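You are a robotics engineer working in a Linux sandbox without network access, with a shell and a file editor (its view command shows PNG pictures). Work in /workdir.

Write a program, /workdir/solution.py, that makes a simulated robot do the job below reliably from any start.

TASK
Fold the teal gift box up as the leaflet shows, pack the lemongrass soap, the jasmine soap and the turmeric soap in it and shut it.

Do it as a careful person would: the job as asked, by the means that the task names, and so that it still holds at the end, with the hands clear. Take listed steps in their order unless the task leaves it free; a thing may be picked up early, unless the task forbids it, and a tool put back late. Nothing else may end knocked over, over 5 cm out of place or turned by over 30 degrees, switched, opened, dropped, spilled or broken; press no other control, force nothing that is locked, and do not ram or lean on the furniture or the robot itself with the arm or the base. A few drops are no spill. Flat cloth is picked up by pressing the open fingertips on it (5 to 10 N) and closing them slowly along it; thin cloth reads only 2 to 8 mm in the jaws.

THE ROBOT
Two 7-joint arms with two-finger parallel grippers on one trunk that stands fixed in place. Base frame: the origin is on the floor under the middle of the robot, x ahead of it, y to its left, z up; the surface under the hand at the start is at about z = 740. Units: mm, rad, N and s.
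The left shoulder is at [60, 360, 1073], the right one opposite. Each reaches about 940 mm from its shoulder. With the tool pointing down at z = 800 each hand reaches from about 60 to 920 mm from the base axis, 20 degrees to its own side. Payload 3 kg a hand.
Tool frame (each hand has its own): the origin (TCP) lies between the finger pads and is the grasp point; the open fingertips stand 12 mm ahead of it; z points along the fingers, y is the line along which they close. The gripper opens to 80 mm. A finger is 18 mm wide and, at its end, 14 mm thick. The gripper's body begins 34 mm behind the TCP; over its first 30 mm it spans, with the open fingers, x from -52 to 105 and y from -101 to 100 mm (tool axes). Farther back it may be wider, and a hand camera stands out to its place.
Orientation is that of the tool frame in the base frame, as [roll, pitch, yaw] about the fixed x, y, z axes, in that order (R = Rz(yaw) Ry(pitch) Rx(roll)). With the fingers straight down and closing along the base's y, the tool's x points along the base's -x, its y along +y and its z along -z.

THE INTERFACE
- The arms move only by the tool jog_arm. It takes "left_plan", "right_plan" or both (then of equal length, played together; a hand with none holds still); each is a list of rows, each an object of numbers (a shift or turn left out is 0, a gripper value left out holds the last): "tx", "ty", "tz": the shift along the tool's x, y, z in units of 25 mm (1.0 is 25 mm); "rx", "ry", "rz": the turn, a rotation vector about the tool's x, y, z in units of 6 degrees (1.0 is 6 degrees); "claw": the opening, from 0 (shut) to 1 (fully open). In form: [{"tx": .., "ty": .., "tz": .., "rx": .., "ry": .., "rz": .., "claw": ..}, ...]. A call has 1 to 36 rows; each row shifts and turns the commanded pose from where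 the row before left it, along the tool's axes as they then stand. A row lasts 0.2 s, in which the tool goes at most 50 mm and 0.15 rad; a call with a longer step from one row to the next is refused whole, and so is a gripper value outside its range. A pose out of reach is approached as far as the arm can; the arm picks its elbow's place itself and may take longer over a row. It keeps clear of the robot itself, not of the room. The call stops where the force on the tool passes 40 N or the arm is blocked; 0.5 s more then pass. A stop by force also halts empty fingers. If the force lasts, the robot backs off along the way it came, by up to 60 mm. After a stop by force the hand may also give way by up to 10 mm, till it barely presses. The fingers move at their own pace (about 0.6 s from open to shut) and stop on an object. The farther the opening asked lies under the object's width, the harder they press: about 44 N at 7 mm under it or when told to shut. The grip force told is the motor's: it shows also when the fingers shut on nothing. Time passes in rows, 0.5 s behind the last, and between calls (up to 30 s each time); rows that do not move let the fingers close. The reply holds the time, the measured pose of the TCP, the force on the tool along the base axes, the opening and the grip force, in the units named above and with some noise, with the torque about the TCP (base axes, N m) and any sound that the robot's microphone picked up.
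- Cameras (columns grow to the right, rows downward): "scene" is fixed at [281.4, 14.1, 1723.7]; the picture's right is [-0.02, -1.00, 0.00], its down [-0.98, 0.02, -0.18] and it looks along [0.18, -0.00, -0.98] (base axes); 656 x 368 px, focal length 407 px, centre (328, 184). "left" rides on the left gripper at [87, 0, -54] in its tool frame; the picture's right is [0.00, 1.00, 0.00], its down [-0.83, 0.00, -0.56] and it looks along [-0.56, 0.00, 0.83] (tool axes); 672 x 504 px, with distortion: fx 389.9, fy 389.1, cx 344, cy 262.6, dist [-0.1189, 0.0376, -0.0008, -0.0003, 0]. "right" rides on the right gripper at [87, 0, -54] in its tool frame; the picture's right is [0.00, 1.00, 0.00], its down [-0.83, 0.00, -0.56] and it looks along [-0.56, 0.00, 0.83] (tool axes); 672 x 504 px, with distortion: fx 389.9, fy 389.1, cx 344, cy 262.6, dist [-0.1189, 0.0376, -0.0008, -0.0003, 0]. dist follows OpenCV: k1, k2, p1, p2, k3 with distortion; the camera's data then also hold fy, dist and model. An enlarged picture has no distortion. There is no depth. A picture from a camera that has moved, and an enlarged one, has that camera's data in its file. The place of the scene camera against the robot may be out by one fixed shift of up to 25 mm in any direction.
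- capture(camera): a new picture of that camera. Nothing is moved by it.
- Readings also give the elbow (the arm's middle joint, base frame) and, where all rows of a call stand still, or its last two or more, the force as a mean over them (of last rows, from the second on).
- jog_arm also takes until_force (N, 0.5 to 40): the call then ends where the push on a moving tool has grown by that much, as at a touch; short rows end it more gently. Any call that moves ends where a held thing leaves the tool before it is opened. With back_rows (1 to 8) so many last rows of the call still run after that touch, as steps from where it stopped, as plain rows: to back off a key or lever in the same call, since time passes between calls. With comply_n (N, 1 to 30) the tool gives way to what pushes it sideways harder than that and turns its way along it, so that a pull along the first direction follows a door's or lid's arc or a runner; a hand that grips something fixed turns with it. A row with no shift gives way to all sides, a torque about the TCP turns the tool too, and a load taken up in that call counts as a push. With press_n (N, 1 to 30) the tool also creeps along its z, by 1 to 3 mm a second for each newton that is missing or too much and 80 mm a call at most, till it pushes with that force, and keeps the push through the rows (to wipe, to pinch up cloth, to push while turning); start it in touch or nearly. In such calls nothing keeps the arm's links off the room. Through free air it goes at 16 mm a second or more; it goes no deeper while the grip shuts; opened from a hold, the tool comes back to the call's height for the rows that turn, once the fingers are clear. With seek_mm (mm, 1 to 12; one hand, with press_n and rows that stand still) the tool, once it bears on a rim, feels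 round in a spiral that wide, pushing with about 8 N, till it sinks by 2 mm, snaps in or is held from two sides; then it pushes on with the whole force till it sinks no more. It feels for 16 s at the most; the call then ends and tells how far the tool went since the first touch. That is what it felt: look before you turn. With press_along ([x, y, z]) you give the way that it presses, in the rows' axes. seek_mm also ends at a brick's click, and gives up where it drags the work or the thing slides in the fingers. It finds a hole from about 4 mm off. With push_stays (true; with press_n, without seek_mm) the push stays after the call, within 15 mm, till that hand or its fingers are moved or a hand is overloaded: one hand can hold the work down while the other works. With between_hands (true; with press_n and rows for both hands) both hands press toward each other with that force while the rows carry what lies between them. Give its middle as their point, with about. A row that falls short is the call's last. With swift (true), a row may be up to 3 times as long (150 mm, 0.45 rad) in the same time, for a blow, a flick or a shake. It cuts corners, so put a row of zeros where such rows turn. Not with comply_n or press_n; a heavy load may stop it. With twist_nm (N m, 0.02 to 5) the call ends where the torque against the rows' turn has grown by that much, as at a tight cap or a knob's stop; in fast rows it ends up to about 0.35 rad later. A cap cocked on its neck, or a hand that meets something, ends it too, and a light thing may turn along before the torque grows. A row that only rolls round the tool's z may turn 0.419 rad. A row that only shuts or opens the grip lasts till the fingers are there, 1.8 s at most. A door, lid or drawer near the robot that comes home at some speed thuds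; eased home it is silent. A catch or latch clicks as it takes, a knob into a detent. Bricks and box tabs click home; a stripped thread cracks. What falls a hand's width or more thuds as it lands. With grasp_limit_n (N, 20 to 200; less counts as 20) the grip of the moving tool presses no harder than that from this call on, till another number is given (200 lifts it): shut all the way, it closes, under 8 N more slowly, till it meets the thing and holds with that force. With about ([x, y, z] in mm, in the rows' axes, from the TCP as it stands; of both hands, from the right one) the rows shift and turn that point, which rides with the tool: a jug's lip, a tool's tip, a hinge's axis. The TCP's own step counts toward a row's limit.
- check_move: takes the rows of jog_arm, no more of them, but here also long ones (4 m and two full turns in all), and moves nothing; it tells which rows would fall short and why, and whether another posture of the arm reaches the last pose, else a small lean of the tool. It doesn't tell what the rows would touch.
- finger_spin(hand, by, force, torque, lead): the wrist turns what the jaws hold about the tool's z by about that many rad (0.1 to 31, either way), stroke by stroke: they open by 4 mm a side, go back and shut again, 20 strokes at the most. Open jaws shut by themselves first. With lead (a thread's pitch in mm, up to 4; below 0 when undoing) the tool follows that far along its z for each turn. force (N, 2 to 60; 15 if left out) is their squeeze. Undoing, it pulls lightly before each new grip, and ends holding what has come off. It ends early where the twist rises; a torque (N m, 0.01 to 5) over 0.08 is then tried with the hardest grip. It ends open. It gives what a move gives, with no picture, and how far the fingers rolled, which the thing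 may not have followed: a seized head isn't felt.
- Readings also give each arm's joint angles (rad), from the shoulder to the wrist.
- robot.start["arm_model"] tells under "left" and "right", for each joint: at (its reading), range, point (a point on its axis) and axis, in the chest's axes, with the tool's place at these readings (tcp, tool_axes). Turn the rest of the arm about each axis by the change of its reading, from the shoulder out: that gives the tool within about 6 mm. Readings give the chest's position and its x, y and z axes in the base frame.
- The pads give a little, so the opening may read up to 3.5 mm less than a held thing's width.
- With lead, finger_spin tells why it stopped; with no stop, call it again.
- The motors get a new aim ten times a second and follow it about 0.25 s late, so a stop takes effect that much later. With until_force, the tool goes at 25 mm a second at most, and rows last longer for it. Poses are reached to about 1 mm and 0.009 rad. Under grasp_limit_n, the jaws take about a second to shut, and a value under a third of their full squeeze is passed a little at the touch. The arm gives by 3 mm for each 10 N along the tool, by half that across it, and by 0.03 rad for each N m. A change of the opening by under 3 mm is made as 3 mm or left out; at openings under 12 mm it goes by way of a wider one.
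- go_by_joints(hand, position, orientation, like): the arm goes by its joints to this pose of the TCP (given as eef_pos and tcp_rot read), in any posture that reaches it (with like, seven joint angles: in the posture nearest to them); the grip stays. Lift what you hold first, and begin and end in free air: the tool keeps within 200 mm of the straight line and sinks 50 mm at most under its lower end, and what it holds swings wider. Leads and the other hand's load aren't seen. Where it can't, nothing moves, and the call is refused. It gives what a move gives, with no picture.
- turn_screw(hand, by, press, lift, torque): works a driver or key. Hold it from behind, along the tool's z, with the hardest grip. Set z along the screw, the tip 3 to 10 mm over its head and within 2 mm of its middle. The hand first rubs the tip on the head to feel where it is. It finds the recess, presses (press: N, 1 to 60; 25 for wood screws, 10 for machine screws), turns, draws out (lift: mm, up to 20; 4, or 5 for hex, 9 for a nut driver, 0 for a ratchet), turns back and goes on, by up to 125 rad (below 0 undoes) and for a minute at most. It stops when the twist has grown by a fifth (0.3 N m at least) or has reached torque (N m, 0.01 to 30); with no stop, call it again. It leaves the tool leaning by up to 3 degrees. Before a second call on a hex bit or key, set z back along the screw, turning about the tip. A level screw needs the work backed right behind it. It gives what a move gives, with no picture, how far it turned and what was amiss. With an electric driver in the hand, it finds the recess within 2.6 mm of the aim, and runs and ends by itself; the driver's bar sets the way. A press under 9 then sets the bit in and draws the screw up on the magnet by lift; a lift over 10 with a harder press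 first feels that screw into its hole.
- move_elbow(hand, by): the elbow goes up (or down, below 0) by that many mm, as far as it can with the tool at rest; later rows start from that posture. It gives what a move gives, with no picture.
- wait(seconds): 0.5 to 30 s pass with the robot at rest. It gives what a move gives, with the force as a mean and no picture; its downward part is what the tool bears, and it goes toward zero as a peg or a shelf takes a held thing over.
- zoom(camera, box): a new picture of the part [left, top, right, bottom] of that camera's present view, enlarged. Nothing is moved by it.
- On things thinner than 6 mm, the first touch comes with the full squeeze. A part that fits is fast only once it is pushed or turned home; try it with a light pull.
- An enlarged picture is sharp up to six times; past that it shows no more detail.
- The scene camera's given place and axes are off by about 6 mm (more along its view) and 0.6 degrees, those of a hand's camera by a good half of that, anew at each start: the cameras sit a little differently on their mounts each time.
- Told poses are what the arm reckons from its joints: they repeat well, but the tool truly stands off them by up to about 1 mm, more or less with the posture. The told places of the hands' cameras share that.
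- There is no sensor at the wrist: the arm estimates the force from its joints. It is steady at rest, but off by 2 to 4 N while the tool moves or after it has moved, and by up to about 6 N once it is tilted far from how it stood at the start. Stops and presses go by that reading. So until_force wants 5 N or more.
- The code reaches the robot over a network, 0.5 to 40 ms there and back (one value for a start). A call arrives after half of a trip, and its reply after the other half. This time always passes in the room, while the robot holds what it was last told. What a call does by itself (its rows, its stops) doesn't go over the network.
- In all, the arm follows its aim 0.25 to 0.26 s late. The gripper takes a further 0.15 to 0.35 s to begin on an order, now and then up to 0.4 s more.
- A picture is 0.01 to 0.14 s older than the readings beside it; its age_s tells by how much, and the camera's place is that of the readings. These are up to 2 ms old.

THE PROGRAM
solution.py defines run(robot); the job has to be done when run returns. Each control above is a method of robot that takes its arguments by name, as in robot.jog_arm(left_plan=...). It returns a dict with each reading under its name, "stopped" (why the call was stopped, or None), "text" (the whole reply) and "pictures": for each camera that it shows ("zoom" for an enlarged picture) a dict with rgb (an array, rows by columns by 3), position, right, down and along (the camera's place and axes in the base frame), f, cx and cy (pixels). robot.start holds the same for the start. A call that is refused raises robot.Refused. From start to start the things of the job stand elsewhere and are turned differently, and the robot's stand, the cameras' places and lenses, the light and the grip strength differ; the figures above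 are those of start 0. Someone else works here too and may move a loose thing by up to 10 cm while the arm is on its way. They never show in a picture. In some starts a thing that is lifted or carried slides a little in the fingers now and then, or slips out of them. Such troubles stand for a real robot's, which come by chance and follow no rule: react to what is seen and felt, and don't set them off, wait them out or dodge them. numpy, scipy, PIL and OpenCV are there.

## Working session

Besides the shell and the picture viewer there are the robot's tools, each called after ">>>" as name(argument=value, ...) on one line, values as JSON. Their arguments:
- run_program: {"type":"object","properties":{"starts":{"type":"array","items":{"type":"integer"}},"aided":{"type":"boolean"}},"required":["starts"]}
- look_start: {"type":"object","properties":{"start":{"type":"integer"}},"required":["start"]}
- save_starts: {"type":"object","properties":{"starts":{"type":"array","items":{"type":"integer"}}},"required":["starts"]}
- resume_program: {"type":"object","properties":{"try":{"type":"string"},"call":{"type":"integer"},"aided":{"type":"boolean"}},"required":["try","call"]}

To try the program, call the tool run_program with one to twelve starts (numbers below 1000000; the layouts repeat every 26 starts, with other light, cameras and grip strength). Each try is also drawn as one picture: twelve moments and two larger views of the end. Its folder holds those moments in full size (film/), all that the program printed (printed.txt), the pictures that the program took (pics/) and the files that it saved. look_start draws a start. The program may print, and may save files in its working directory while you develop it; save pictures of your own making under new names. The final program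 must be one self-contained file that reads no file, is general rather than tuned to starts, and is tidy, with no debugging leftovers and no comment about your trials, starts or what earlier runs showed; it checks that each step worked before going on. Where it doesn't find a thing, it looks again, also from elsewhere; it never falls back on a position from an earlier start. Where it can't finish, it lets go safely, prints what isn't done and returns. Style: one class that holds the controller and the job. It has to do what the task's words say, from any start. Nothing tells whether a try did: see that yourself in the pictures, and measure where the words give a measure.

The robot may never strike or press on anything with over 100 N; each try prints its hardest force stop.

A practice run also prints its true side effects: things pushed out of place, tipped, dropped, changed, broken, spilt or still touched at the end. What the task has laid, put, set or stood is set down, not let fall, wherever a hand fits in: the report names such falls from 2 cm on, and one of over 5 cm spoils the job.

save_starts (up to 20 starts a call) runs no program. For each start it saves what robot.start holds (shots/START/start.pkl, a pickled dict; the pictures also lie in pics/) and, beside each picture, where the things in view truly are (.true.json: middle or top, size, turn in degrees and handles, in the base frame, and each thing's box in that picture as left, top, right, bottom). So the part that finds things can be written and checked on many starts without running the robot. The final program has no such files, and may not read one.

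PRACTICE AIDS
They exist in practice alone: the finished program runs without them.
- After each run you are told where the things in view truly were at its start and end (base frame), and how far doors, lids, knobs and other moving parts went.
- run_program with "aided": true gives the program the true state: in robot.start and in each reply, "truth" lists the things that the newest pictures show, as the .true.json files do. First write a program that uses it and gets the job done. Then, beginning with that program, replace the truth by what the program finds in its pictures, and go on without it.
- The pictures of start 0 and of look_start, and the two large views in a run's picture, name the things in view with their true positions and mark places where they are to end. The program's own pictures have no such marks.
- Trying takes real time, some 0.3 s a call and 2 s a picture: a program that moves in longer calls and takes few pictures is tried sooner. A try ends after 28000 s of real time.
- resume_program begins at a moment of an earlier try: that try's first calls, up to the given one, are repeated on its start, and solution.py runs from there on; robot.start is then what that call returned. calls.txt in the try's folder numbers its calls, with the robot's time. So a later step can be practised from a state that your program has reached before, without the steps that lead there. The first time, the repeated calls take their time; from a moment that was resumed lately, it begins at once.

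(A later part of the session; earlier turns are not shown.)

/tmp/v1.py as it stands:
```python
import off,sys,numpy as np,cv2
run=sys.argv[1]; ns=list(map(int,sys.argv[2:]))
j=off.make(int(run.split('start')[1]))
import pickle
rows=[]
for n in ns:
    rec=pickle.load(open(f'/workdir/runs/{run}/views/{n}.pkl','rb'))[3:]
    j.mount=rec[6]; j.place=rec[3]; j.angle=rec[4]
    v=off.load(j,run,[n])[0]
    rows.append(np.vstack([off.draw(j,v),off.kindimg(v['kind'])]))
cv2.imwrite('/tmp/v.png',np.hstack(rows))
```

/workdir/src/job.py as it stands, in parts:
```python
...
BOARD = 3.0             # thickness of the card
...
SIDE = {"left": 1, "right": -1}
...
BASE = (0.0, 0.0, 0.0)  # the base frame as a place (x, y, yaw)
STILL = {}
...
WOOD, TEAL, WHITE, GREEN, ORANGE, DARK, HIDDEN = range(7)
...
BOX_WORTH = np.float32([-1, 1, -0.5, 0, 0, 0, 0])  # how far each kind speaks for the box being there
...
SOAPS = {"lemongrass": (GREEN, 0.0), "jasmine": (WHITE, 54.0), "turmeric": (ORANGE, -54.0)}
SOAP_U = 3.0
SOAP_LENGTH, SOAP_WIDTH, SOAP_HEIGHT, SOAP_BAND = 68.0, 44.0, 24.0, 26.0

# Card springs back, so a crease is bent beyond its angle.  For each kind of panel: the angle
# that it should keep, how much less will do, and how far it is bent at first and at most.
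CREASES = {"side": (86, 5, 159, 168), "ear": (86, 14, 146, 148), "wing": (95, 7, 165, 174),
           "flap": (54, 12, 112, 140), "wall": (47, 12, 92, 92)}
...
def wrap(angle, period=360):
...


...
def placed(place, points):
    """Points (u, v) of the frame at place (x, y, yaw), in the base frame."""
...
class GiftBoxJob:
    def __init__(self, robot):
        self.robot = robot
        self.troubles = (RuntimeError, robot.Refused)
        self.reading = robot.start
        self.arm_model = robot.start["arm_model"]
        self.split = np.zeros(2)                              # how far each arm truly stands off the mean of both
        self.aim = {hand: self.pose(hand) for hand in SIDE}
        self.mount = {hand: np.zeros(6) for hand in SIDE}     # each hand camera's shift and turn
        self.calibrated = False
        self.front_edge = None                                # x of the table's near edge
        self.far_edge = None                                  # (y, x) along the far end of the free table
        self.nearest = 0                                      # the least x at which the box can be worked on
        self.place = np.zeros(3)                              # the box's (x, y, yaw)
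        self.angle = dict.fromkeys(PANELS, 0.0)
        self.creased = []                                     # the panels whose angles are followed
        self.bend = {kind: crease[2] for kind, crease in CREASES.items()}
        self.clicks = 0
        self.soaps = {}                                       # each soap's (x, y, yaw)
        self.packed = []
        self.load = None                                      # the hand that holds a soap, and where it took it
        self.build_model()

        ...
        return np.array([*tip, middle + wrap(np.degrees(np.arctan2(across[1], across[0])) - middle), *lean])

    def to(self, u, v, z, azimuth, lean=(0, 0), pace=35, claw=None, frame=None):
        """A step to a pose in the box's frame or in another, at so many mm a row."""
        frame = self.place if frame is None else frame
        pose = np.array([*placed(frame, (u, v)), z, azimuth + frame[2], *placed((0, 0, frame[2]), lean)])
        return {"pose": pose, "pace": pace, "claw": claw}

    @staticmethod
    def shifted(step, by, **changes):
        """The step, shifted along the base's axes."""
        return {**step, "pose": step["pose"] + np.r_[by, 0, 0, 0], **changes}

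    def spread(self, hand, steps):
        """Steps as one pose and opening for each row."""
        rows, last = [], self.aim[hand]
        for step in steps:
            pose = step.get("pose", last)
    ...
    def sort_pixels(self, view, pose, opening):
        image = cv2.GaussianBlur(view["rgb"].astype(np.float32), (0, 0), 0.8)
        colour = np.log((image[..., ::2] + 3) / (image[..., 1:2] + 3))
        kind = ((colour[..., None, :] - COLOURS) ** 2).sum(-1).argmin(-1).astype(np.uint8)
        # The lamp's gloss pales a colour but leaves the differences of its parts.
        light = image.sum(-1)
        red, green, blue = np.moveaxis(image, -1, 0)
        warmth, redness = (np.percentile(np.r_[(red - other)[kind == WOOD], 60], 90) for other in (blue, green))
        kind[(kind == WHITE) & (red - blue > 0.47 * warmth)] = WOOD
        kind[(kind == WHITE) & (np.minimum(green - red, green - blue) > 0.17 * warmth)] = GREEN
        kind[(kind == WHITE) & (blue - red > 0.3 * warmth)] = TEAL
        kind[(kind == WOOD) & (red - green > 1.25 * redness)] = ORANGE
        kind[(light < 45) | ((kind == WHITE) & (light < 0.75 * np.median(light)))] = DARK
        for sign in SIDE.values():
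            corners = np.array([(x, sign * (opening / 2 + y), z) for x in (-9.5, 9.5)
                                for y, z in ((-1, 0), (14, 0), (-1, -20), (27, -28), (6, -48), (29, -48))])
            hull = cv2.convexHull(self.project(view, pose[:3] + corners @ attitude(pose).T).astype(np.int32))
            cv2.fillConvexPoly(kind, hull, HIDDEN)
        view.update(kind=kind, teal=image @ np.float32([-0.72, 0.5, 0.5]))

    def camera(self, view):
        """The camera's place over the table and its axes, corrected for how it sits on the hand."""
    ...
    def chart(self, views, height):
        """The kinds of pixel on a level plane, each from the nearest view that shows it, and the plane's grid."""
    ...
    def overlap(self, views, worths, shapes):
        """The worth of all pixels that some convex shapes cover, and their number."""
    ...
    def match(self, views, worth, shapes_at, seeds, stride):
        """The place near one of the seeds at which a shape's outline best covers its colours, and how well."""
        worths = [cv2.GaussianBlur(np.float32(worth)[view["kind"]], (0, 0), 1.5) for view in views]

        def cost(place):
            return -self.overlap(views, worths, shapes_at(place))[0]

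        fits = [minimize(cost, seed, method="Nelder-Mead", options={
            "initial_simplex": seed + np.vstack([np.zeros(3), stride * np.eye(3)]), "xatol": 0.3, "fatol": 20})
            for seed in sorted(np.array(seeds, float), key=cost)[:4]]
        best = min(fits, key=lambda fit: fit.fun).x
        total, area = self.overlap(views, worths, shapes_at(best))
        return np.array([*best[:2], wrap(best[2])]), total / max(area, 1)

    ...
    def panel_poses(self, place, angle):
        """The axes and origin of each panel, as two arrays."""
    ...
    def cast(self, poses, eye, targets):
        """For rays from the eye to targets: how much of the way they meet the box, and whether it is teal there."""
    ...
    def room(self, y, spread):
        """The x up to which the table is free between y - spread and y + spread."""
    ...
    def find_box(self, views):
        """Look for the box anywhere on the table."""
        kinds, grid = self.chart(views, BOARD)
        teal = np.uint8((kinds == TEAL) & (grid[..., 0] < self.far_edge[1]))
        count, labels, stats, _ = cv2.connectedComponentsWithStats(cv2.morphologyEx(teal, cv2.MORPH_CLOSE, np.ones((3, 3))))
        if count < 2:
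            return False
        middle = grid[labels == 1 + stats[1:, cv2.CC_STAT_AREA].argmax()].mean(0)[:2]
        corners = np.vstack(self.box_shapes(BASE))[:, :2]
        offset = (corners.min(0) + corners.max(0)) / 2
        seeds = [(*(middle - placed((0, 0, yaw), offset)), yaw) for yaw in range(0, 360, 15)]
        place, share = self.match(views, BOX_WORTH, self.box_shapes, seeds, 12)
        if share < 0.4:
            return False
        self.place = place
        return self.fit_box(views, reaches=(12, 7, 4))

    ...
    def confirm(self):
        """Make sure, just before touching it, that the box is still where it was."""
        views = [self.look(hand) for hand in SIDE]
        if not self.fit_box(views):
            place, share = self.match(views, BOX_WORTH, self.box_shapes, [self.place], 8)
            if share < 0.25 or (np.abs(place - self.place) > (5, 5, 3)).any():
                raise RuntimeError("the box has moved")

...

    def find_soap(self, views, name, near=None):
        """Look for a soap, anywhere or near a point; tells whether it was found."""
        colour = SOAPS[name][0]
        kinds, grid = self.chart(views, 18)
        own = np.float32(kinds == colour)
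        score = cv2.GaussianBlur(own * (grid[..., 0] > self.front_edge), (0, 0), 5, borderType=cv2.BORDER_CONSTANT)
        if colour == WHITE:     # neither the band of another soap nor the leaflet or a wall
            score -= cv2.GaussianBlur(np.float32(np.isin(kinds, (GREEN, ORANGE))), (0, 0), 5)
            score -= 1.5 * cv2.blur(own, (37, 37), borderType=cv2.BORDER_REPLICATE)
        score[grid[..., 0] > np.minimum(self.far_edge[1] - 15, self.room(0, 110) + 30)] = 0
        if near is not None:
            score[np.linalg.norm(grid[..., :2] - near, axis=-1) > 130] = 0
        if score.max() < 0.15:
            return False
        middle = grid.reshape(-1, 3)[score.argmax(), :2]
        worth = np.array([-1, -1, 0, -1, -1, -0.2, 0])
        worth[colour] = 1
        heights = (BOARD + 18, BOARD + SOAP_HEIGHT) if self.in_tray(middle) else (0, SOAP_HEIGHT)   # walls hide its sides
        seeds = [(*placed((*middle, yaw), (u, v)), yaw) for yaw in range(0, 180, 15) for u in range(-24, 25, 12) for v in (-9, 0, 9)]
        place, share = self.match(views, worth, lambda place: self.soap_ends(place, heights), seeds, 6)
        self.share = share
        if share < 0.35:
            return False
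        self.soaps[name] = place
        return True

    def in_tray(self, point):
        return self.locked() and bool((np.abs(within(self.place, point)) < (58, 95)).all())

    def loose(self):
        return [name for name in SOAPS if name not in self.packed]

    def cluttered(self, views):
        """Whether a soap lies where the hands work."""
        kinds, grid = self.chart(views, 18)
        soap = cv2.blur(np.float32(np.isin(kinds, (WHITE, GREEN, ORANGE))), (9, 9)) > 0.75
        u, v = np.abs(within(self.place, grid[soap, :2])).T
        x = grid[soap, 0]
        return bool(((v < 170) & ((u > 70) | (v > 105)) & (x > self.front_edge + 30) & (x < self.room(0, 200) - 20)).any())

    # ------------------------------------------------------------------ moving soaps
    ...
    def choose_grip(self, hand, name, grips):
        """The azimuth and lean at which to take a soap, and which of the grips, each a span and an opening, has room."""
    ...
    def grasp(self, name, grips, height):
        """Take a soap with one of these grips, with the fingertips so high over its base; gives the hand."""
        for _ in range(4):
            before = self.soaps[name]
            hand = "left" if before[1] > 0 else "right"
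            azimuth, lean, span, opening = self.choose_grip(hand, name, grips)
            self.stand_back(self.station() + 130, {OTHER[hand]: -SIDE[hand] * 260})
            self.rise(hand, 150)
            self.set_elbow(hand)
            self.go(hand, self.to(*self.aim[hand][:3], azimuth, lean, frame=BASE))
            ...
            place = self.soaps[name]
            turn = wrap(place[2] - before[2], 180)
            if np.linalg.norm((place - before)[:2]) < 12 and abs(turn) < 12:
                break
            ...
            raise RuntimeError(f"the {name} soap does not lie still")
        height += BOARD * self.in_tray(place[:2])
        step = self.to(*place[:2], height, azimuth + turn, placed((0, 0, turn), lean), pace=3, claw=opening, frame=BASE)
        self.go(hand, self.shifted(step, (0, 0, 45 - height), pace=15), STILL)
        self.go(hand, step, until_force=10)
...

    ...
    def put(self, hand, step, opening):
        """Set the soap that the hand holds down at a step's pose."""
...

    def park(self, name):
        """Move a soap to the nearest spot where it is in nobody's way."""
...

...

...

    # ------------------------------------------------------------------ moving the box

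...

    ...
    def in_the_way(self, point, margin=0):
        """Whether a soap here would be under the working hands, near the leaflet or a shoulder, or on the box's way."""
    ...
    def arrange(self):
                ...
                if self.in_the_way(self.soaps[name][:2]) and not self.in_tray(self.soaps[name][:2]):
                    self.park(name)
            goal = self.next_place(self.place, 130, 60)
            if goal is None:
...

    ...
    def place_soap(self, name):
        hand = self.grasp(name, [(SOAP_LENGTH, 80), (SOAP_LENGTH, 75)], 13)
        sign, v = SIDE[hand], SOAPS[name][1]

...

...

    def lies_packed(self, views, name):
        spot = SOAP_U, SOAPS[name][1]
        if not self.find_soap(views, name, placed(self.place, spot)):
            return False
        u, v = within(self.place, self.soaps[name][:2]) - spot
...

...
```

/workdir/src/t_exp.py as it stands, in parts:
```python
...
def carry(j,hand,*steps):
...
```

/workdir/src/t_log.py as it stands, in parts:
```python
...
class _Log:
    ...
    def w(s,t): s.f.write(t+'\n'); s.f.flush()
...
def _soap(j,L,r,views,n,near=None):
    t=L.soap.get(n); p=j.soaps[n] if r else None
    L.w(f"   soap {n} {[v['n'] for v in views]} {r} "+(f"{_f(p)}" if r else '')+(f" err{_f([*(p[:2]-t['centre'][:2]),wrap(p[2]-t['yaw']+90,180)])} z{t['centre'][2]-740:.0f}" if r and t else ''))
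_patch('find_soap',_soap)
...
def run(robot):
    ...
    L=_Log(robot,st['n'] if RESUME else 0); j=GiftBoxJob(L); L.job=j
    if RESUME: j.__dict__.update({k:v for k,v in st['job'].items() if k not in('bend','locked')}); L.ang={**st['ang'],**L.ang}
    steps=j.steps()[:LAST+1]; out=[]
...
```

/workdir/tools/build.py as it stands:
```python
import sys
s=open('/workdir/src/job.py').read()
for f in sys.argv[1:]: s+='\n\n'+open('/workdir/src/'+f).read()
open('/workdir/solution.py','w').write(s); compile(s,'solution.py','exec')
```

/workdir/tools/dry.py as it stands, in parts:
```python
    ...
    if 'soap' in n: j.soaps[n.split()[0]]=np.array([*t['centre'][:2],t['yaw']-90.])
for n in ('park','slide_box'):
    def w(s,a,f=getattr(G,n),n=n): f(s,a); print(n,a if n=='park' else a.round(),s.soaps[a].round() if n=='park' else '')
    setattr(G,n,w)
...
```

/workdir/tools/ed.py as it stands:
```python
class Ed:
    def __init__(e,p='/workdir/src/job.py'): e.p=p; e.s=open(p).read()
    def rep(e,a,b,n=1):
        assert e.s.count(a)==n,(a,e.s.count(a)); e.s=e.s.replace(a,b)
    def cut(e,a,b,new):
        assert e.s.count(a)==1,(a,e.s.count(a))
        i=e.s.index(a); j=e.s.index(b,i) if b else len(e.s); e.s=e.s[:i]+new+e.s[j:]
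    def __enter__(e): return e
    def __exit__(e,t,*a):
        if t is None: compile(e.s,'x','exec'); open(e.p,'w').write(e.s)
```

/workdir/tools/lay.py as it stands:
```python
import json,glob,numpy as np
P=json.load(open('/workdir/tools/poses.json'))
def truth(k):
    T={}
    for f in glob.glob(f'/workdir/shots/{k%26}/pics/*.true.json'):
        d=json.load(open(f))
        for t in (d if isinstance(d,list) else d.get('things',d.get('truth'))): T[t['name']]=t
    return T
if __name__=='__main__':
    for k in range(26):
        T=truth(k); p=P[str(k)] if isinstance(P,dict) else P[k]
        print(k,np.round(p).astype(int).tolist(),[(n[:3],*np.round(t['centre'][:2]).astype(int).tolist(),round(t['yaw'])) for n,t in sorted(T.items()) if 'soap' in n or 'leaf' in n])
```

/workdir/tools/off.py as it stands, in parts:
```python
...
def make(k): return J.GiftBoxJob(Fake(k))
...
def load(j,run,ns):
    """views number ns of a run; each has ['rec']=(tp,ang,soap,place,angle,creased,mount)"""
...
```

View /tmp/v.png

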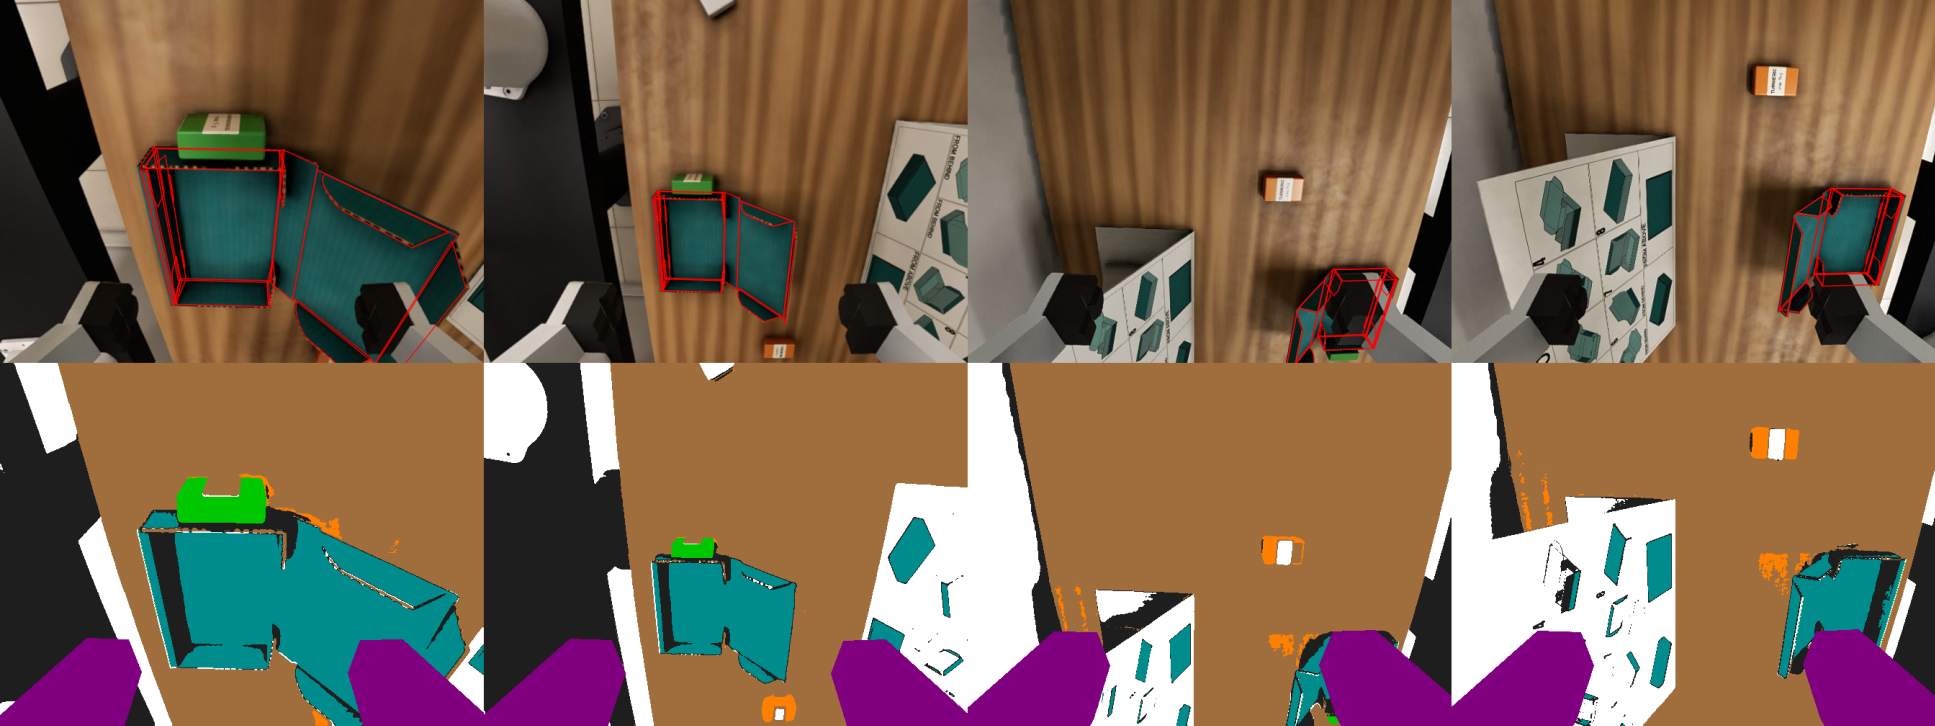

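```bash
cd /workdir; cat tools/soaptest.py; cat > /tmp/o1.py <<'E'
import off,numpy as np,cv2
j=off.make(39)
for n,(x0,y0,x1,y1) in ((439,(425,260,480,310)),(439,(412,88,432,135)),(439,(430,92,442,130)),(436,(405,238,420,280)),(432,(388,468,436,500)),(417,(400,190,470,250))):
    v=off.load(j,'072_start39',[n])[0]; im=cv2.GaussianBlur(v['rgb'].astype(np.float32),(0,0),.8); k=v['kind']
    rg=im[...,0]-im[...,1]; red=np.percentile(rg[k==0],90); m=k[y0:y1,x0:x1]==4
    print(n,m.sum(),'redness',red.round(),np.percentile(rg[y0:y1,x0:x1][m]/red,[5,25,50,75,95]).round(2))
E
./py /tmp/o1.py
```

```text
"""re-run all logged find_soap calls"""
import off,sys,numpy as np,cv2,glob,pickle,os,re
import job as J
from multiprocessing import Pool
def one(run):
    j=off.make(int(run.split('start')[1])); out=[]; seen=set()
    sts=sorted(glob.glob(f'/workdir/runs/{run}/state*.pkl'))
    st=[pickle.load(open(s,'rb'))['job'] for s in sts]; st=[s for s in st if s['front_edge'] is not None]
    if not st: return []
    j.front_edge,j.far_edge=st[0]['front_edge'],st[0]['far_edge']
    for l in open(f'/workdir/runs/{run}/log.txt'):
        m=re.match(r'\s+soap (\w+) (\[.*?\])',l)
        if not m: continue
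        name,ns=m.group(1),eval(m.group(2))
        if ns[0]>620 and run.startswith('064'): continue
        if len(sys.argv)>2 and ns[0]<int(sys.argv[2]): continue
        rec=pickle.load(open(f'/workdir/runs/{run}/views/{ns[-1]}.pkl','rb'))[3:]
        j.mount=rec[6]
        V=off.load(j,run,ns); tp,ang,soap,place,angle,creased,mount=V[-1]['rec']; j.place=place; j.angle=angle; j.creased=creased
        for nm in ([name] if len(ns)!=2 else [k for k in soap if k==name or soap[k]['centre'][2]>754]):
            t=soap.get(nm)
            if t is None: continue
            near=None if len(ns)>2 else np.array(t['centre'][:2])+(5,-5)
            r=j.find_soap(V,nm,near); p=j.soaps.get(nm)
            out.append((run,ns,nm,r,np.r_[p[:2]-t['centre'][:2],J.wrap(p[2]-t['yaw']+90,180)] if r else np.full(3,99.),t['centre'][2]-740,getattr(j,'share',0)))
    return out
runs=[r.split('/')[-2] for r in sorted(glob.glob(f'/workdir/runs/{sys.argv[1] if len(sys.argv)>1 else "*"}*/views'))]
with Pool(2) as p: R=sum(p.map(one,runs,1),[])
for lab,f in(('close',lambda r:len(r[1])==1 and r[5]<14),('over',lambda r:len(r[1])>2 and r[5]<14),('tray',lambda r:r[5]>=14),('standby',lambda r:len(r[1])==2 and r[5]<14)):
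    A=np.abs(np.array([r[4] for r in R if f(r)]))
    if len(A): print(lab,len(A),'median',np.median(A,0).round(1),'p90',np.percentile(A,90,0).round(1),'share',np.percentile([r[6] for r in R if f(r) and r[3]],(0,10,50)).round(2))
for r in R:
    if np.abs(r[4]).max()>3.5: print(*r[:4],r[4].round(1),r[5],round(r[6],2))
439 1069 redness 42.0 [0.41 0.45 0.47 0.49 0.51]
439 633 redness 42.0 [0.58 1.25 2.04 2.17 2.22]
439 351 redness 42.0 [1.52 2.   2.12 2.18 2.21]
436 400 redness 38.0 [0.65 1.13 1.76 1.91 1.99]
432 962 redness 45.0 [0.73 1.11 1.38 1.9  2.04]
417 636 redness 46.0 [0.32 0.35 0.38 0.42 0.47]
```

```bash
cd /workdir; (timeout 570 ./py tools/soaptest.py 070 > /tmp/soap_before.txt 2>&1); cat /tmp/soap_before.txt; cat > /tmp/e3.py <<'E'
from ed import Ed
with Ed() as e:
    e.rep('''        kind[(light < 45) | ((kind == WHITE) & (light < 0.75 * np.median(light)))] = DARK
''','''        kind[(kind == ORANGE) & (red - green < 0.65 * redness)] = DARK
        kind[(light < 45) | ((kind == WHITE) & (light < 0.75 * np.median(light)))] = DARK
''')
    e.cut('''    @staticmethod
    def soap_ends''','''    def in_tray(''','''    def find_soap(self, views, name, near=None):
        """Look for a soap, anywhere or near a point; tells whether it was found."""
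        colour = SOAPS[name][0]
        kinds, grid = self.chart(views, 18)
        own = np.float32(kinds == colour)
        score = cv2.GaussianBlur(own * (grid[..., 0] > self.front_edge), (0, 0), 5, borderType=cv2.BORDER_CONSTANT)
        if colour == WHITE:     # neither the band of another soap nor the leaflet or a wall
            score -= cv2.GaussianBlur(np.float32(np.isin(kinds, (GREEN, ORANGE))), (0, 0), 5)
            score -= 1.5 * cv2.blur(own, (37, 37), borderType=cv2.BORDER_REPLICATE)
        score[grid[..., 0] > np.minimum(self.far_edge[1] - 15, self.room(0, 110) + 30)] = 0
        if near is not None:
            score[np.linalg.norm(grid[..., :2] - near, axis=-1) > 130] = 0
        for _ in range(3):
            if score.max() < 0.15:
                break
            middle = grid.reshape(-1, 3)[score.argmax(), :2]
            if self.fit_soap(views, name, middle):
                return True
            score[np.linalg.norm(grid[..., :2] - middle, axis=-1) < 70] = 0
        return False

    def fit_soap(self, views, name, middle):
        """Fit a soap near a point, lying flat or else standing on its edge; tells whether it fits."""
        poses, top = self.panel_poses(self.place, self.angle), np.array([(*middle, SOAP_HEIGHT)])
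        views = [view for view in views if self.cast(poses, self.camera(view)[0], top)[0][0] > 1] or views
        worth = np.array([-1, -1, 0, -1, -1, -0.2, 0])
        worth[SOAPS[name][0]] = 1
        floor, low = (BOARD, 18) if self.in_tray(middle) else (0, 0)    # the walls hide its sides
        seeds = [(*placed((*middle, yaw), (u, v)), yaw) for yaw in range(0, 180, 15) for u in range(-24, 25, 12) for v in (-9, 0, 9)]

        def fit(width, height):
            """Match the two ends that the soap's paper band leaves bare."""
            end = np.array([(u, v) for u in (SOAP_BAND, SOAP_LENGTH - 1) for v in (1 - width, width - 1)] * 2) / 2
            heights = floor + np.repeat((low, height), 4)
            return self.match(views, worth, lambda place: [np.c_[placed(place, way * end), heights] for way in (1, -1)], seeds, 6)

        (place, share), on_edge = fit(SOAP_WIDTH, SOAP_HEIGHT), False
        if share < 0.6:
            other_place, other_share = fit(SOAP_HEIGHT, SOAP_WIDTH)
            if other_share > max(share + 0.2, 0.5):
                place, share, on_edge = other_place, other_share, True
        self.share = share
        if share < 0.35:
            return False
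        self.soaps[name], self.on_edge[name] = place, on_edge
        return True

''')
    e.rep('''        self.packed = []
''','''        self.on_edge = {}                                     # whether it stands on its long edge
        self.packed = []
''')
with Ed('tools/soaptest.py') as e:
    e.rep("getattr(j,'share',0)))","getattr(j,'share',0),getattr(j,'on_edge',{}).get(nm)))")
    e.rep("    if np.abs(r[4]).max()>3.5: print(*r[:4],r[4].round(1),r[5],round(r[6],2))","    if np.abs(r[4]).max()>3.5 or r[7]: print(*r[:4],r[4].round(1),r[5],round(r[6],2),r[7])")
E
./py /tmp/e3.py
```

```text
multiprocessing.pool.RemoteTraceback: 
"""
Traceback (most recent call last):
  File "/workdir/tools/soaptest.py", line 19, in one
    V=off.load(j,run,ns); tp,ang,soap,place,angle,creased,mount=V[-1]['rec']; j.place=place; j.angle=angle; j.creased=creased
                          ^^^^^^^^^^^^^^^^^^^^^^^^^^^^^^^^^^^^^
ValueError: too many values to unpack (expected 7)
"""

The above exception was the direct cause of the following exception:

Traceback (most recent call last):
  File "/workdir/tools/soaptest.py", line 28, in <module>
    with Pool(2) as p: R=sum(p.map(one,runs,1),[])
                             ~~~~~^^^^^^^^^^^^
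ValueError: too many values to unpack (expected 7)
```

```bash
cd /workdir; timeout 570 ./py tools/soaptest.py 070; timeout 200 ./py tools/soaptest.py 072 | tail -30
```

```text
multiprocessing.pool.RemoteTraceback: 
"""
Traceback (most recent call last):
  File "/workdir/tools/soaptest.py", line 19, in one
    V=off.load(j,run,ns); tp,ang,soap,place,angle,creased,mount=V[-1]['rec']; j.place=place; j.angle=angle; j.creased=creased
                          ^^^^^^^^^^^^^^^^^^^^^^^^^^^^^^^^^^^^^
ValueError: too many values to unpack (expected 7)
"""

The above exception was the direct cause of the following exception:

Traceback (most recent call last):
  File "/workdir/tools/soaptest.py", line 28, in <module>
    with Pool(2) as p: R=sum(p.map(one,runs,1),[])
                             ~~~~~^^^^^^^^^^^^
ValueError: too many values to unpack (expected 7)
multiprocessing.pool.RemoteTraceback: 
"""
Traceback (most recent call last):
  File "/workdir/tools/soaptest.py", line 19, in one
    V=off.load(j,run,ns); tp,ang,soap,place,angle,creased,mount=V[-1]['rec']; j.place=place; j.angle=angle; j.creased=creased
                          ^^^^^^^^^^^^^^^^^^^^^^^^^^^^^^^^^^^^^
ValueError: too many values to unpack (expected 7)
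"""

The above exception was the direct cause of the following exception:

Traceback (most recent call last):
  File "/workdir/tools/soaptest.py", line 28, in <module>
    with Pool(2) as p: R=sum(p.map(one,runs,1),[])
                             ~~~~~^^^^^^^^^^^^
ValueError: too many values to unpack (expected 7)
```

```bash
cd /workdir; sed -i "s/tp,ang,soap,place,angle,creased,mount=V\[-1\]\['rec'\]/tp,ang,soap,place,angle,creased,mount,*_=V[-1]['rec']/" tools/soaptest.py; nproc; time timeout 400 ./py tools/soaptest.py 070; timeout 170 ./py tools/soaptest.py 072 | tail -30
```

```text
2
close 19 median [0.4 0.5 0.4] p90 [0.9 1.  1. ] share [0.64 0.68 0.79]
over 54 median [0.6 0.4 0.5] p90 [1.3 1.  1.2] share [0.39 0.47 0.7 ]
tray 56 median [0.3 0.8 0.5] p90 [0.8 1.8 1.2] share [0.7  0.72 0.81]
close 1 median [0.6 0.7 0.5] p90 [0.6 0.7 0.5] share [0.79 0.79 0.79]
over 30 median [1.3 0.7 0.4] p90 [3.  1.3 3.1] share [0.46 0.48 0.72]
tray 15 median [ 7.8 13.   1.3] p90 [99. 99. 99.] share [0.43 0.43 0.48]
072_start39 [423, 424, 426, 427] lemongrass True [ -7.6 -13.3   1.1] 22.0 0.43 False
072_start39 [429, 430, 432, 433] lemongrass True [ -2.4 -11.4   1.3] 22.0 0.54 False
072_start39 [435, 436, 438, 439] lemongrass False [99. 99. 99.] 22.0 0.31 False
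072_start39 [443, 444, 446, 447] lemongrass True [ -9.1 -13.   -1.9] 22.0 0.44 False
072_start39 [449, 450, 452, 453] lemongrass True [ -2.8 -10.9   0.5] 22.0 0.52 False
072_start39 [455, 456, 458, 459] lemongrass False [99. 99. 99.] 22.0 0.28 False
072_start39 [455, 456, 458, 459] jasmine True [-2.9  1.3  6.1] 12.0 0.66 False
072_start39 [463, 464, 466, 467] lemongrass True [ -7.4 -11.8   0.7] 22.0 0.45 False
072_start39 [469, 470, 472, 473] lemongrass True [ -2.8 -11.3   1.3] 22.0 0.52 False
072_start39 [475, 476, 478, 479] lemongrass False [99. 99. 99.] 22.0 0.28 False
072_start39 [475, 476, 478, 479] jasmine True [-3.4  1.7  3.6] 12.0 0.67 False
072_start39 [483, 484, 486, 487] lemongrass True [ -8.8 -12.8  -0.3] 22.0 0.44 False
072_start39 [489, 490, 492, 493] lemongrass True [ -2.4 -10.4   0.9] 22.0 0.53 False
072_start39 [495, 496, 498, 499] lemongrass False [99. 99. 99.] 22.0 0.31 False
072_start39 [503, 504, 506, 507] lemongrass True [ -7.8 -13.5   1. ] 22.0 0.43 False
072_start39 [509, 510, 512, 513] lemongrass True [ -2.6 -11.2  -0.7] 22.0 0.53 False
072_start39 [515, 516, 518, 519] lemongrass False [99. 99. 99.] 22.0 0.29 False
072_start39 [515, 516, 518, 519] jasmine True [-3.8  1.3  5.1] 12.0 0.66 False
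real	0m43.845s
user	1m6.047s
sys	0m0.683s
```

```bash
cd /workdir; cat > /tmp/o2.py <<'E'
import off,numpy as np,cv2,pickle,job as J
run='072_start39'; j=off.make(39); st=pickle.load(open(f'runs/{run}/state13.pkl','rb'))['job']; j.front_edge,j.far_edge=st['front_edge'],st['far_edge']
m=j.match
def mm(views,worth,f,seeds,s):
    p,sh=m(views,worth,f,seeds,s); W=[cv2.GaussianBlur(np.float32(worth)[v['kind']],(0,0),1.5) for v in views]
    print('   ',len(views),p.round(1),round(sh,2),[np.round(j.overlap([v],[w],f(p))).tolist() for v,w in zip(views,W)]); return p,sh
j.match=mm
for ns in ([417],[417,418],[423,424,426,427],[429,430,432,433],[435,436,438,439]):
    rec=pickle.load(open(f'runs/{run}/views/{ns[-1]}.pkl','rb'))[3:]; j.mount=rec[6]; j.place,j.angle,j.creased=rec[3:6]
    V=off.load(j,run,ns); print(ns,rec[2]['lemongrass']['centre']); j.find_soap(V,'lemongrass')
E
./py /tmp/o2.py
```

```text
[417] [365.0, 119.0, 762.0]
    1 [365.6 108.8   1.4] 0.62 [[3628.0, 5868.0]]
[417, 418] [365.0, 119.0, 762.0]
    1 [365.6 108.8   1.4] 0.62 [[3628.0, 5868.0]]
[423, 424, 426, 427] [365.0, 119.0, 762.0]
    2 [3.574e+02 1.057e+02 1.000e-01] 0.43 [[680.0, 1353.0], [642.0, 1709.0]]
    2 [362.  114.9   1.2] 0.6 [[767.0, 1323.0], [920.0, 1480.0]]
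[429, 430, 432, 433] [365.0, 119.0, 762.0]
    2 [ 362.6  107.6 -179.7] 0.54 [[776.0, 1189.0], [669.0, 1511.0]]
    2 [ 363.9  115.6 -179. ] 0.71 [[820.0, 1164.0], [890.0, 1234.0]]
[435, 436, 438, 439] [365.0, 119.0, 762.0]
    2 [352. 104.   2.] 0.31 [[443.0, 1433.0], [564.0, 1824.0]]
    2 [359.9 114.1   2.7] 0.45 [[519.0, 1436.0], [827.0, 1564.0]]
```

```bash
cd /workdir; cat > /tmp/e4.py <<'E'
from ed import Ed
with Ed() as e:
    e.rep('''best covers its colours, and how well."""''','''best covers its colours; their mean and total worth."""''')
    e.rep("wrap(best[2])]), total / max(area, 1)","wrap(best[2])]), total / max(area, 1), total")
    e.rep("        place, share = self.match(views, BOX_WORTH, self.box_shapes, seeds, 12)","        place, share, _ = self.match(views, BOX_WORTH, self.box_shapes, seeds, 12)")
    e.rep("place, share = self.match(views, BOX_WORTH, self.box_shapes, [self.place], 8)","place, share, _ = self.match(views, BOX_WORTH, self.box_shapes, [self.place], 8)")
    e.cut("        (place, share), on_edge = fit(SOAP_WIDTH","        if share < 0.35:",'''        flat, upright = fit(SOAP_WIDTH, SOAP_HEIGHT), fit(SOAP_HEIGHT, SOAP_WIDTH)
        on_edge = upright[2] > 1.1 * flat[2] and upright[1] > 0.42
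        place, share, _ = upright if on_edge else flat
        self.share = share; self.ratio = upright[2] / flat[2]
''')
with Ed('tools/soaptest.py') as e:
    e.rep(".get(nm)))",".get(nm),getattr(j,'ratio',0)))")
    e.rep(".round(2))\nfor",".round(2),'ratio',np.percentile([r[8] for r in R if f(r) and r[3]],(50,90,100)).round(2))\nfor")
    e.rep("round(r[6],2),r[7])","round(r[6],2),r[7],round(r[8],2))")
E
./py /tmp/e4.py; ./py /tmp/o2.py | head -4; time timeout 570 ./py tools/soaptest.py "0[67][089]"
```

```text
[417] [365.0, 119.0, 762.0]
close 69 median [0.6 0.6 0.4] p90 [1.1 1.2 0.8] share [0.41 0.65 0.79] ratio [0.8  0.84 0.88]
over 147 median [0.7 0.5 0.6] p90 [1.6 1.3 1.5] share [0.36 0.44 0.7 ] ratio [0.69 0.8  0.95]
tray 169 median [0.4 0.6 0.5] p90 [1.4 1.8 1.4] share [0.39 0.72 0.81] ratio [0.82 1.03 1.14]
standby 3 median [ 6.8 23.2 51. ] p90 [19.8 32.3 72.3] share [0.45 0.47 0.55] ratio [0.9  1.   1.03]
068_start22 [294, 295, 297, 298] turmeric False [99. 99. 99.] 12.0 0.18 False 0.49
068_start5 [492, 493] jasmine True [  3.   35.5 -87.9] 15.0 0.78 True 1.14
068_start5 [492, 493] jasmine True [  3.   35.5 -87.9] 15.0 0.78 True 1.14
069_start31 [538, 539] lemongrass True [-23.   34.5  77.6] 12.0 0.55 False 1.03
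069_start31 [591, 592, 594, 595] lemongrass False [99. 99. 99.] 12.0 0.31 False 0.72
069_start31 [656, 657, 659, 660] jasmine False [99. 99. 99.] 12.0 -0.42 False 0.82
069_start39 [474, 475] jasmine True [-6.8 12.5 -3.4] 12.0 0.69 False 0.9
069_start45 [465, 466] jasmine True [ -2.4  23.2 -51. ] 12.0 0.45 False 0.87Traceback (most recent call last):
  File "/tmp/o2.py", line 10, in <module>
    V=off.load(j,run,ns); print(ns,rec[2]['lemongrass']['centre']); j.find_soap(V,'lemongrass')
                                                                    ~~~~~~~~~~~^^^^^^^^^^^^^^^^
  File "/workdir/src/job.py", line 681, in find_soap
    if self.fit_soap(views, name, middle):
       ~~~~~~~~~~~~~^^^^^^^^^^^^^^^^^^^^^
  File "/workdir/src/job.py", line 701, in fit_soap
    flat, upright = fit(SOAP_WIDTH, SOAP_HEIGHT), fit(SOAP_HEIGHT, SOAP_WIDTH)
                    ~~~^^^^^^^^^^^^^^^^^^^^^^^^^
  File "/workdir/src/job.py", line 699, in fit
    return self.match(views, worth, lambda place: [np.c_[placed(place, way * end), heights] for way in (1, -1)], seeds, 6)
           ~~~~~~~~~~^^^^^^^^^^^^^^^^^^^^^^^^^^^^^^^^^^^^^^^^^^^^^^^^^^^^^^^^^^^^^^^^^^^^^^^^^^^^^^^^^^^^^^^^^^^^^^^^^^^^^
  File "/tmp/o2.py", line 5, in mm
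    p,sh=m(views,worth,f,seeds,s); W=[cv2.GaussianBlur(np.float32(worth)[v['kind']],(0,0),1.5) for v in views]
    ^^^^
ValueError: too many values to unpack (expected 2)

real	2m33.817s
user	4m29.023s
sys	0m1.916s
```

```bash
cd /workdir; cat > /tmp/o2.py <<'E'
import off,numpy as np,cv2,pickle,sys,glob,job as J
run=sys.argv[1]; name=sys.argv[2]; j=off.make(int(run.split('start')[1])); st=pickle.load(open(sorted(glob.glob(f'runs/{run}/state1?.pkl'))[0],'rb'))['job']; j.front_edge,j.far_edge=st['front_edge'],st['far_edge']
m=j.match
def mm(views,worth,f,seeds,s):
    p,sh,t=m(views,worth,f,seeds,s); print('   ',len(views),p.round(1).tolist(),round(sh,2),round(t)); return p,sh,t
j.match=mm
for ns in map(eval,sys.argv[3:]):
    rec=pickle.load(open(f'runs/{run}/views/{ns[-1]}.pkl','rb'))[3:]; j.mount=rec[6]; j.place,j.angle,j.creased=rec[3:6]
    V=off.load(j,run,ns); c=rec[2][name]['centre']; print(ns,c,rec[2][name]['yaw']); print(j.find_soap(V,name,c[:2]),j.on_edge)
E
./py /tmp/o2.py 068_start5 jasmine [492,493];  ./py /tmp/o2.py 072_start39 lemongrass [417] [423,424,426,427] [435,436,438,439]; ./py /tmp/v1.py 068_start5 492 493
```

```text
[492, 493] [362.0, 0.0, 755.0] -91.0
    2 [362.1, 1.9, -1.2] 0.76 3955
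    2 [365.0, 35.5, 91.1] 0.78 4516
True {'jasmine': True}
[417] [365.0, 119.0, 762.0] -91.0
    1 [365.6, 108.8, 1.4] 0.62 3628
    1 [365.3, 117.5, -179.9] 0.8 4261
True {'lemongrass': True}
[423, 424, 426, 427] [365.0, 119.0, 762.0] -91.0
    2 [357.4, 105.7, 0.1] 0.43 1322
    2 [362.0, 114.9, 1.2] 0.6 1687
True {'lemongrass': True}
[435, 436, 438, 439] [365.0, 119.0, 762.0] -91.0
    2 [352.0, 104.0, 2.0] 0.31 1007
    2 [359.9, 114.1, 2.7] 0.45 1346
True {'lemongrass': True}
```

View /tmp/v.png

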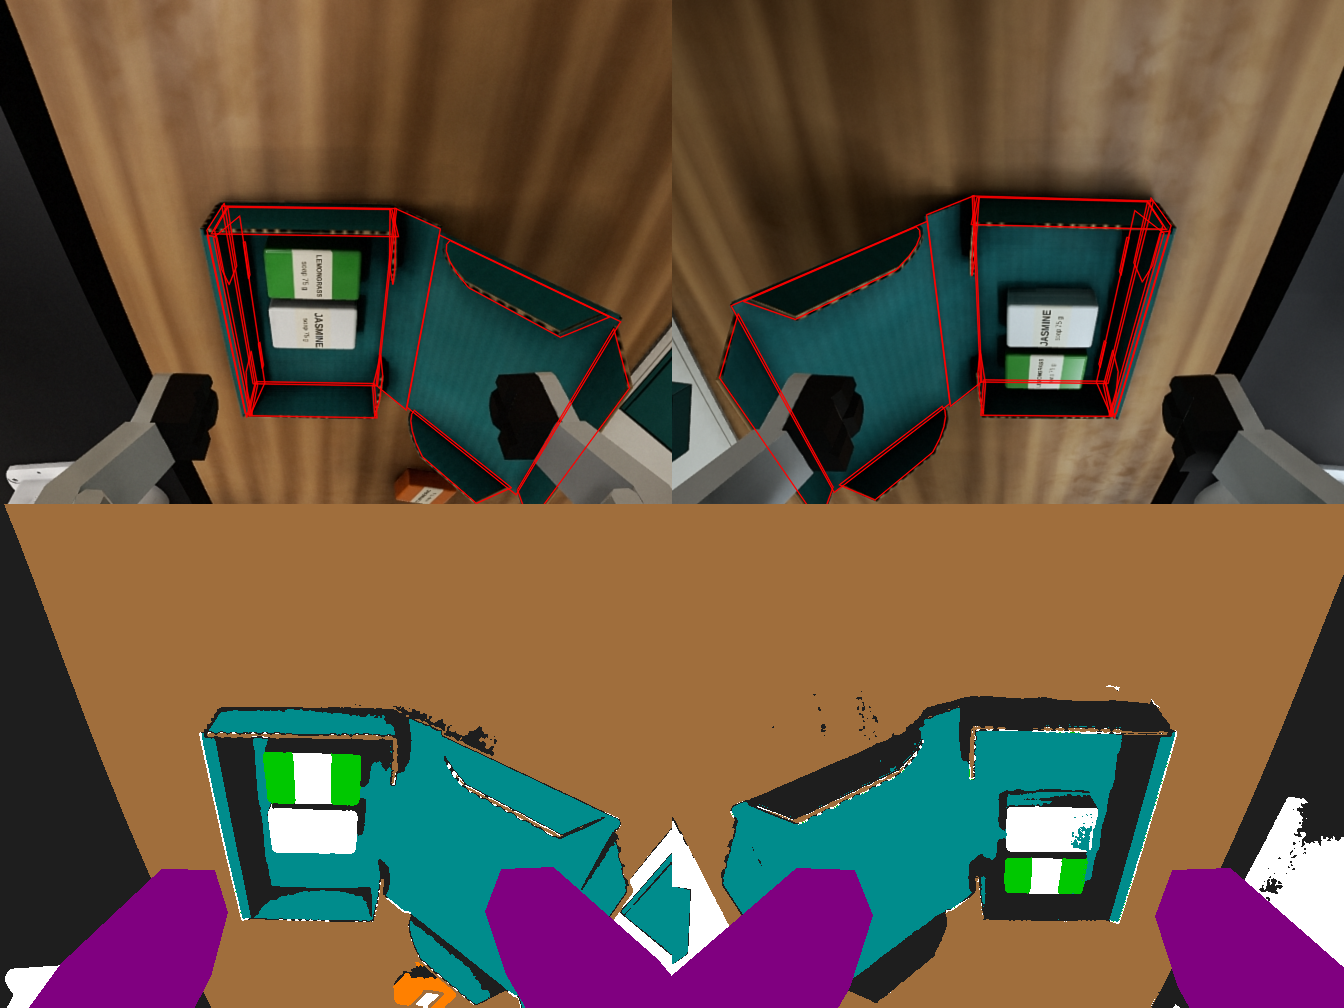

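```bash
cd /workdir; cat > /tmp/e5.py <<'E'
from ed import Ed
with Ed() as e:
    e.cut("        flat, upright = fit(SOAP_WIDTH","        if share < 0.35:",'''        flat = fit(SOAP_WIDTH, SOAP_HEIGHT)
        upright = fit(SOAP_HEIGHT, SOAP_WIDTH) if flat[1] < 0.7 else flat
        on_edge = upright[1] > max(flat[1] + 0.08, 0.42) and upright[2] > 1.08 * flat[2]
        place, share, _ = upright if on_edge else flat
        self.share = share
''')
    e.rep('''            before = self.soaps[name]
            hand =''','''            before, on_edge = self.soaps[name], self.on_edge[name]
            hand =''')
    e.rep("self.choose_grip(hand, name, grips)","self.choose_grip(hand, name, END_GRIPS if on_edge else grips)")
    e.rep("< 12 and abs(turn) < 12:","< 12 and abs(turn) < 12 and on_edge == self.on_edge[name]:")
    e.rep("        height += BOARD * self.in_tray(place[:2])\n","        height = BOARD * self.in_tray(place[:2]) + (20 if on_edge else height)\n")
    e.rep("self.shifted(step, (0, 0, 45 - height), pace=15), STILL)","self.shifted(step, (0, 0, 45 + 12 * on_edge - height), pace=15), STILL)")
    e.cut('''    def park(self, name):''','''    # ------------------------------------------------------------------ moving the box''','''    def put_aside(self, hand, name):
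        """Lay the soap that the hand has taken flat on the nearest spot where it is in nobody's way."""
        (x, y, z, azimuth, *lean), sign, on_edge = self.aim[hand], SIDE[hand], self.on_edge[name]
        others = [self.soaps[other][:2] for other in self.loose() if other != name]
        spots = [(u, sign * v) for u in np.arange(self.room(0, 500) - 165, max(self.front_edge + 70, 290), -20)
                 for v in range(340 if on_edge else 280, 501, 20)]
        spots.sort(key=lambda spot: np.hypot(spot[0] - x, spot[1] - y))
        spot = next((spot for spot in spots if all(np.linalg.norm(other - spot) > 120 for other in others)
                     and not self.in_the_way(spot, margin=20)), None)
        if spot is None:
            raise RuntimeError(f"there is no room for the {name} soap")

        def at(x, y, z, pace=25):
            return self.to(x, y, z, azimuth, lean, pace=pace, frame=BASE)

        floor = BOARD * self.in_tray((x, y))
        high = z - floor + (46 if self.creased else 32)
        self.carry(hand, at(x, y, high, 10), at(min(x, spot[0]), y, high), at(*spot, high))
        step = at(*spot, z - floor)
        if on_edge:     # tilted past its balance, it lies down
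            step = self.to(*spot, 23, sign * 90, (0, -sign * 42), frame=BASE)
            self.carry(hand, self.shifted(step, (0, 0, 25)))
        self.put(hand, step, 80)
        self.soaps[name], self.on_edge[name] = np.array([*spot, 0 if on_edge else self.soaps[name][2]]), False

''')
    e.rep('''                    self.park(name)
''','''                    self.put_aside(self.grasp(name, ALL_GRIPS, 6), name)
''')
    e.rep('''        hand = self.grasp(name, [(SOAP_LENGTH, 80), (SOAP_LENGTH, 75)], 13)
''','''        hand = self.grasp(name, END_GRIPS, 13)
        if self.on_edge[name]:
            self.put_aside(hand, name)
            return
''')
    e.rep('''        if not self.find_soap(views, name, placed(self.place, spot)):
''','''        if not self.find_soap(views, name, placed(self.place, spot)) or self.on_edge[name]:
''')
    e.rep('''SOAP_BAND = 68.0, 44.0, 24.0, 26.0
''','''SOAP_BAND = 68.0, 44.0, 24.0, 26.0
# The ways to grip a soap, the best first: the span between the fingers and how far they open for it.
END_GRIPS = [(SOAP_LENGTH, 80), (SOAP_LENGTH, 75)]
ALL_GRIPS = [(SOAP_WIDTH, 80), (SOAP_LENGTH, 80), (SOAP_WIDTH, 56)]
''')
with Ed('tools/dry.py') as e:
    e.rep("for n in ('park','slide_box'):\n    def w(s,a,f=getattr(G,n),n=n): f(s,a); print(n,a if n=='park' else a.round(),s.soaps[a].round() if n=='park' else '')",
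          "j.on_edge=dict.fromkeys(j.soaps,len(sys.argv)>3)\nfor n in ('put_aside','slide_box','drag_box'):\n    def w(s,*a,f=getattr(G,n),n=n): f(s,*a); print(n,a[1] if n=='put_aside' else a[0].round(),s.soaps[a[1]].round() if n=='put_aside' else '')")
with Ed('src/t_log.py') as e:
    e.rep("""f"   soap {n} {[v['n'] for v in views]} {r} "+""","""f"   soap {n} {[v['n'] for v in views]} {r} "+('EDGE ' if r and j.on_edge[n] else '')+""")
    e.rep("L.ang={**st['ang'],**L.ang}","L.ang={**st['ang'],**L.ang}; j.on_edge=j.on_edge or dict.fromkeys(j.soaps,False)")
E
./py /tmp/e5.py; ./py tools/dry.py 23 180 1 | tail -22; ./py tools/build.py t_log.py t_exp.py
```

```text
slide_box [365.   0.   0.] 
drag_box [287.   0.   0.] 
drag_box [350.   0.   0.] 
put_aside lemongrass [395. 360.   0.]
put_aside jasmine [475. 340.   0.]
put_aside turmeric [ 475. -340.    0.]
The box is folded, packed and shut.
2659 267 {'fold_up:1011': (4, 'bump/body'), 'fold_up:1013': (4, 'body/bump'), 'fold_ear:1032': (8, 'body/bump'), 'close_lid:1221': (8, 'body/bump'), 'close_lid:1222': (8, 'bump/body')}
```

```bash
cd /workdir; sed -i 's/^DROPS=.*/DROPS=[104,93]/' src/t_exp.py; ./py tools/build.py t_log.py t_exp.py
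```

```text
(no output)
```

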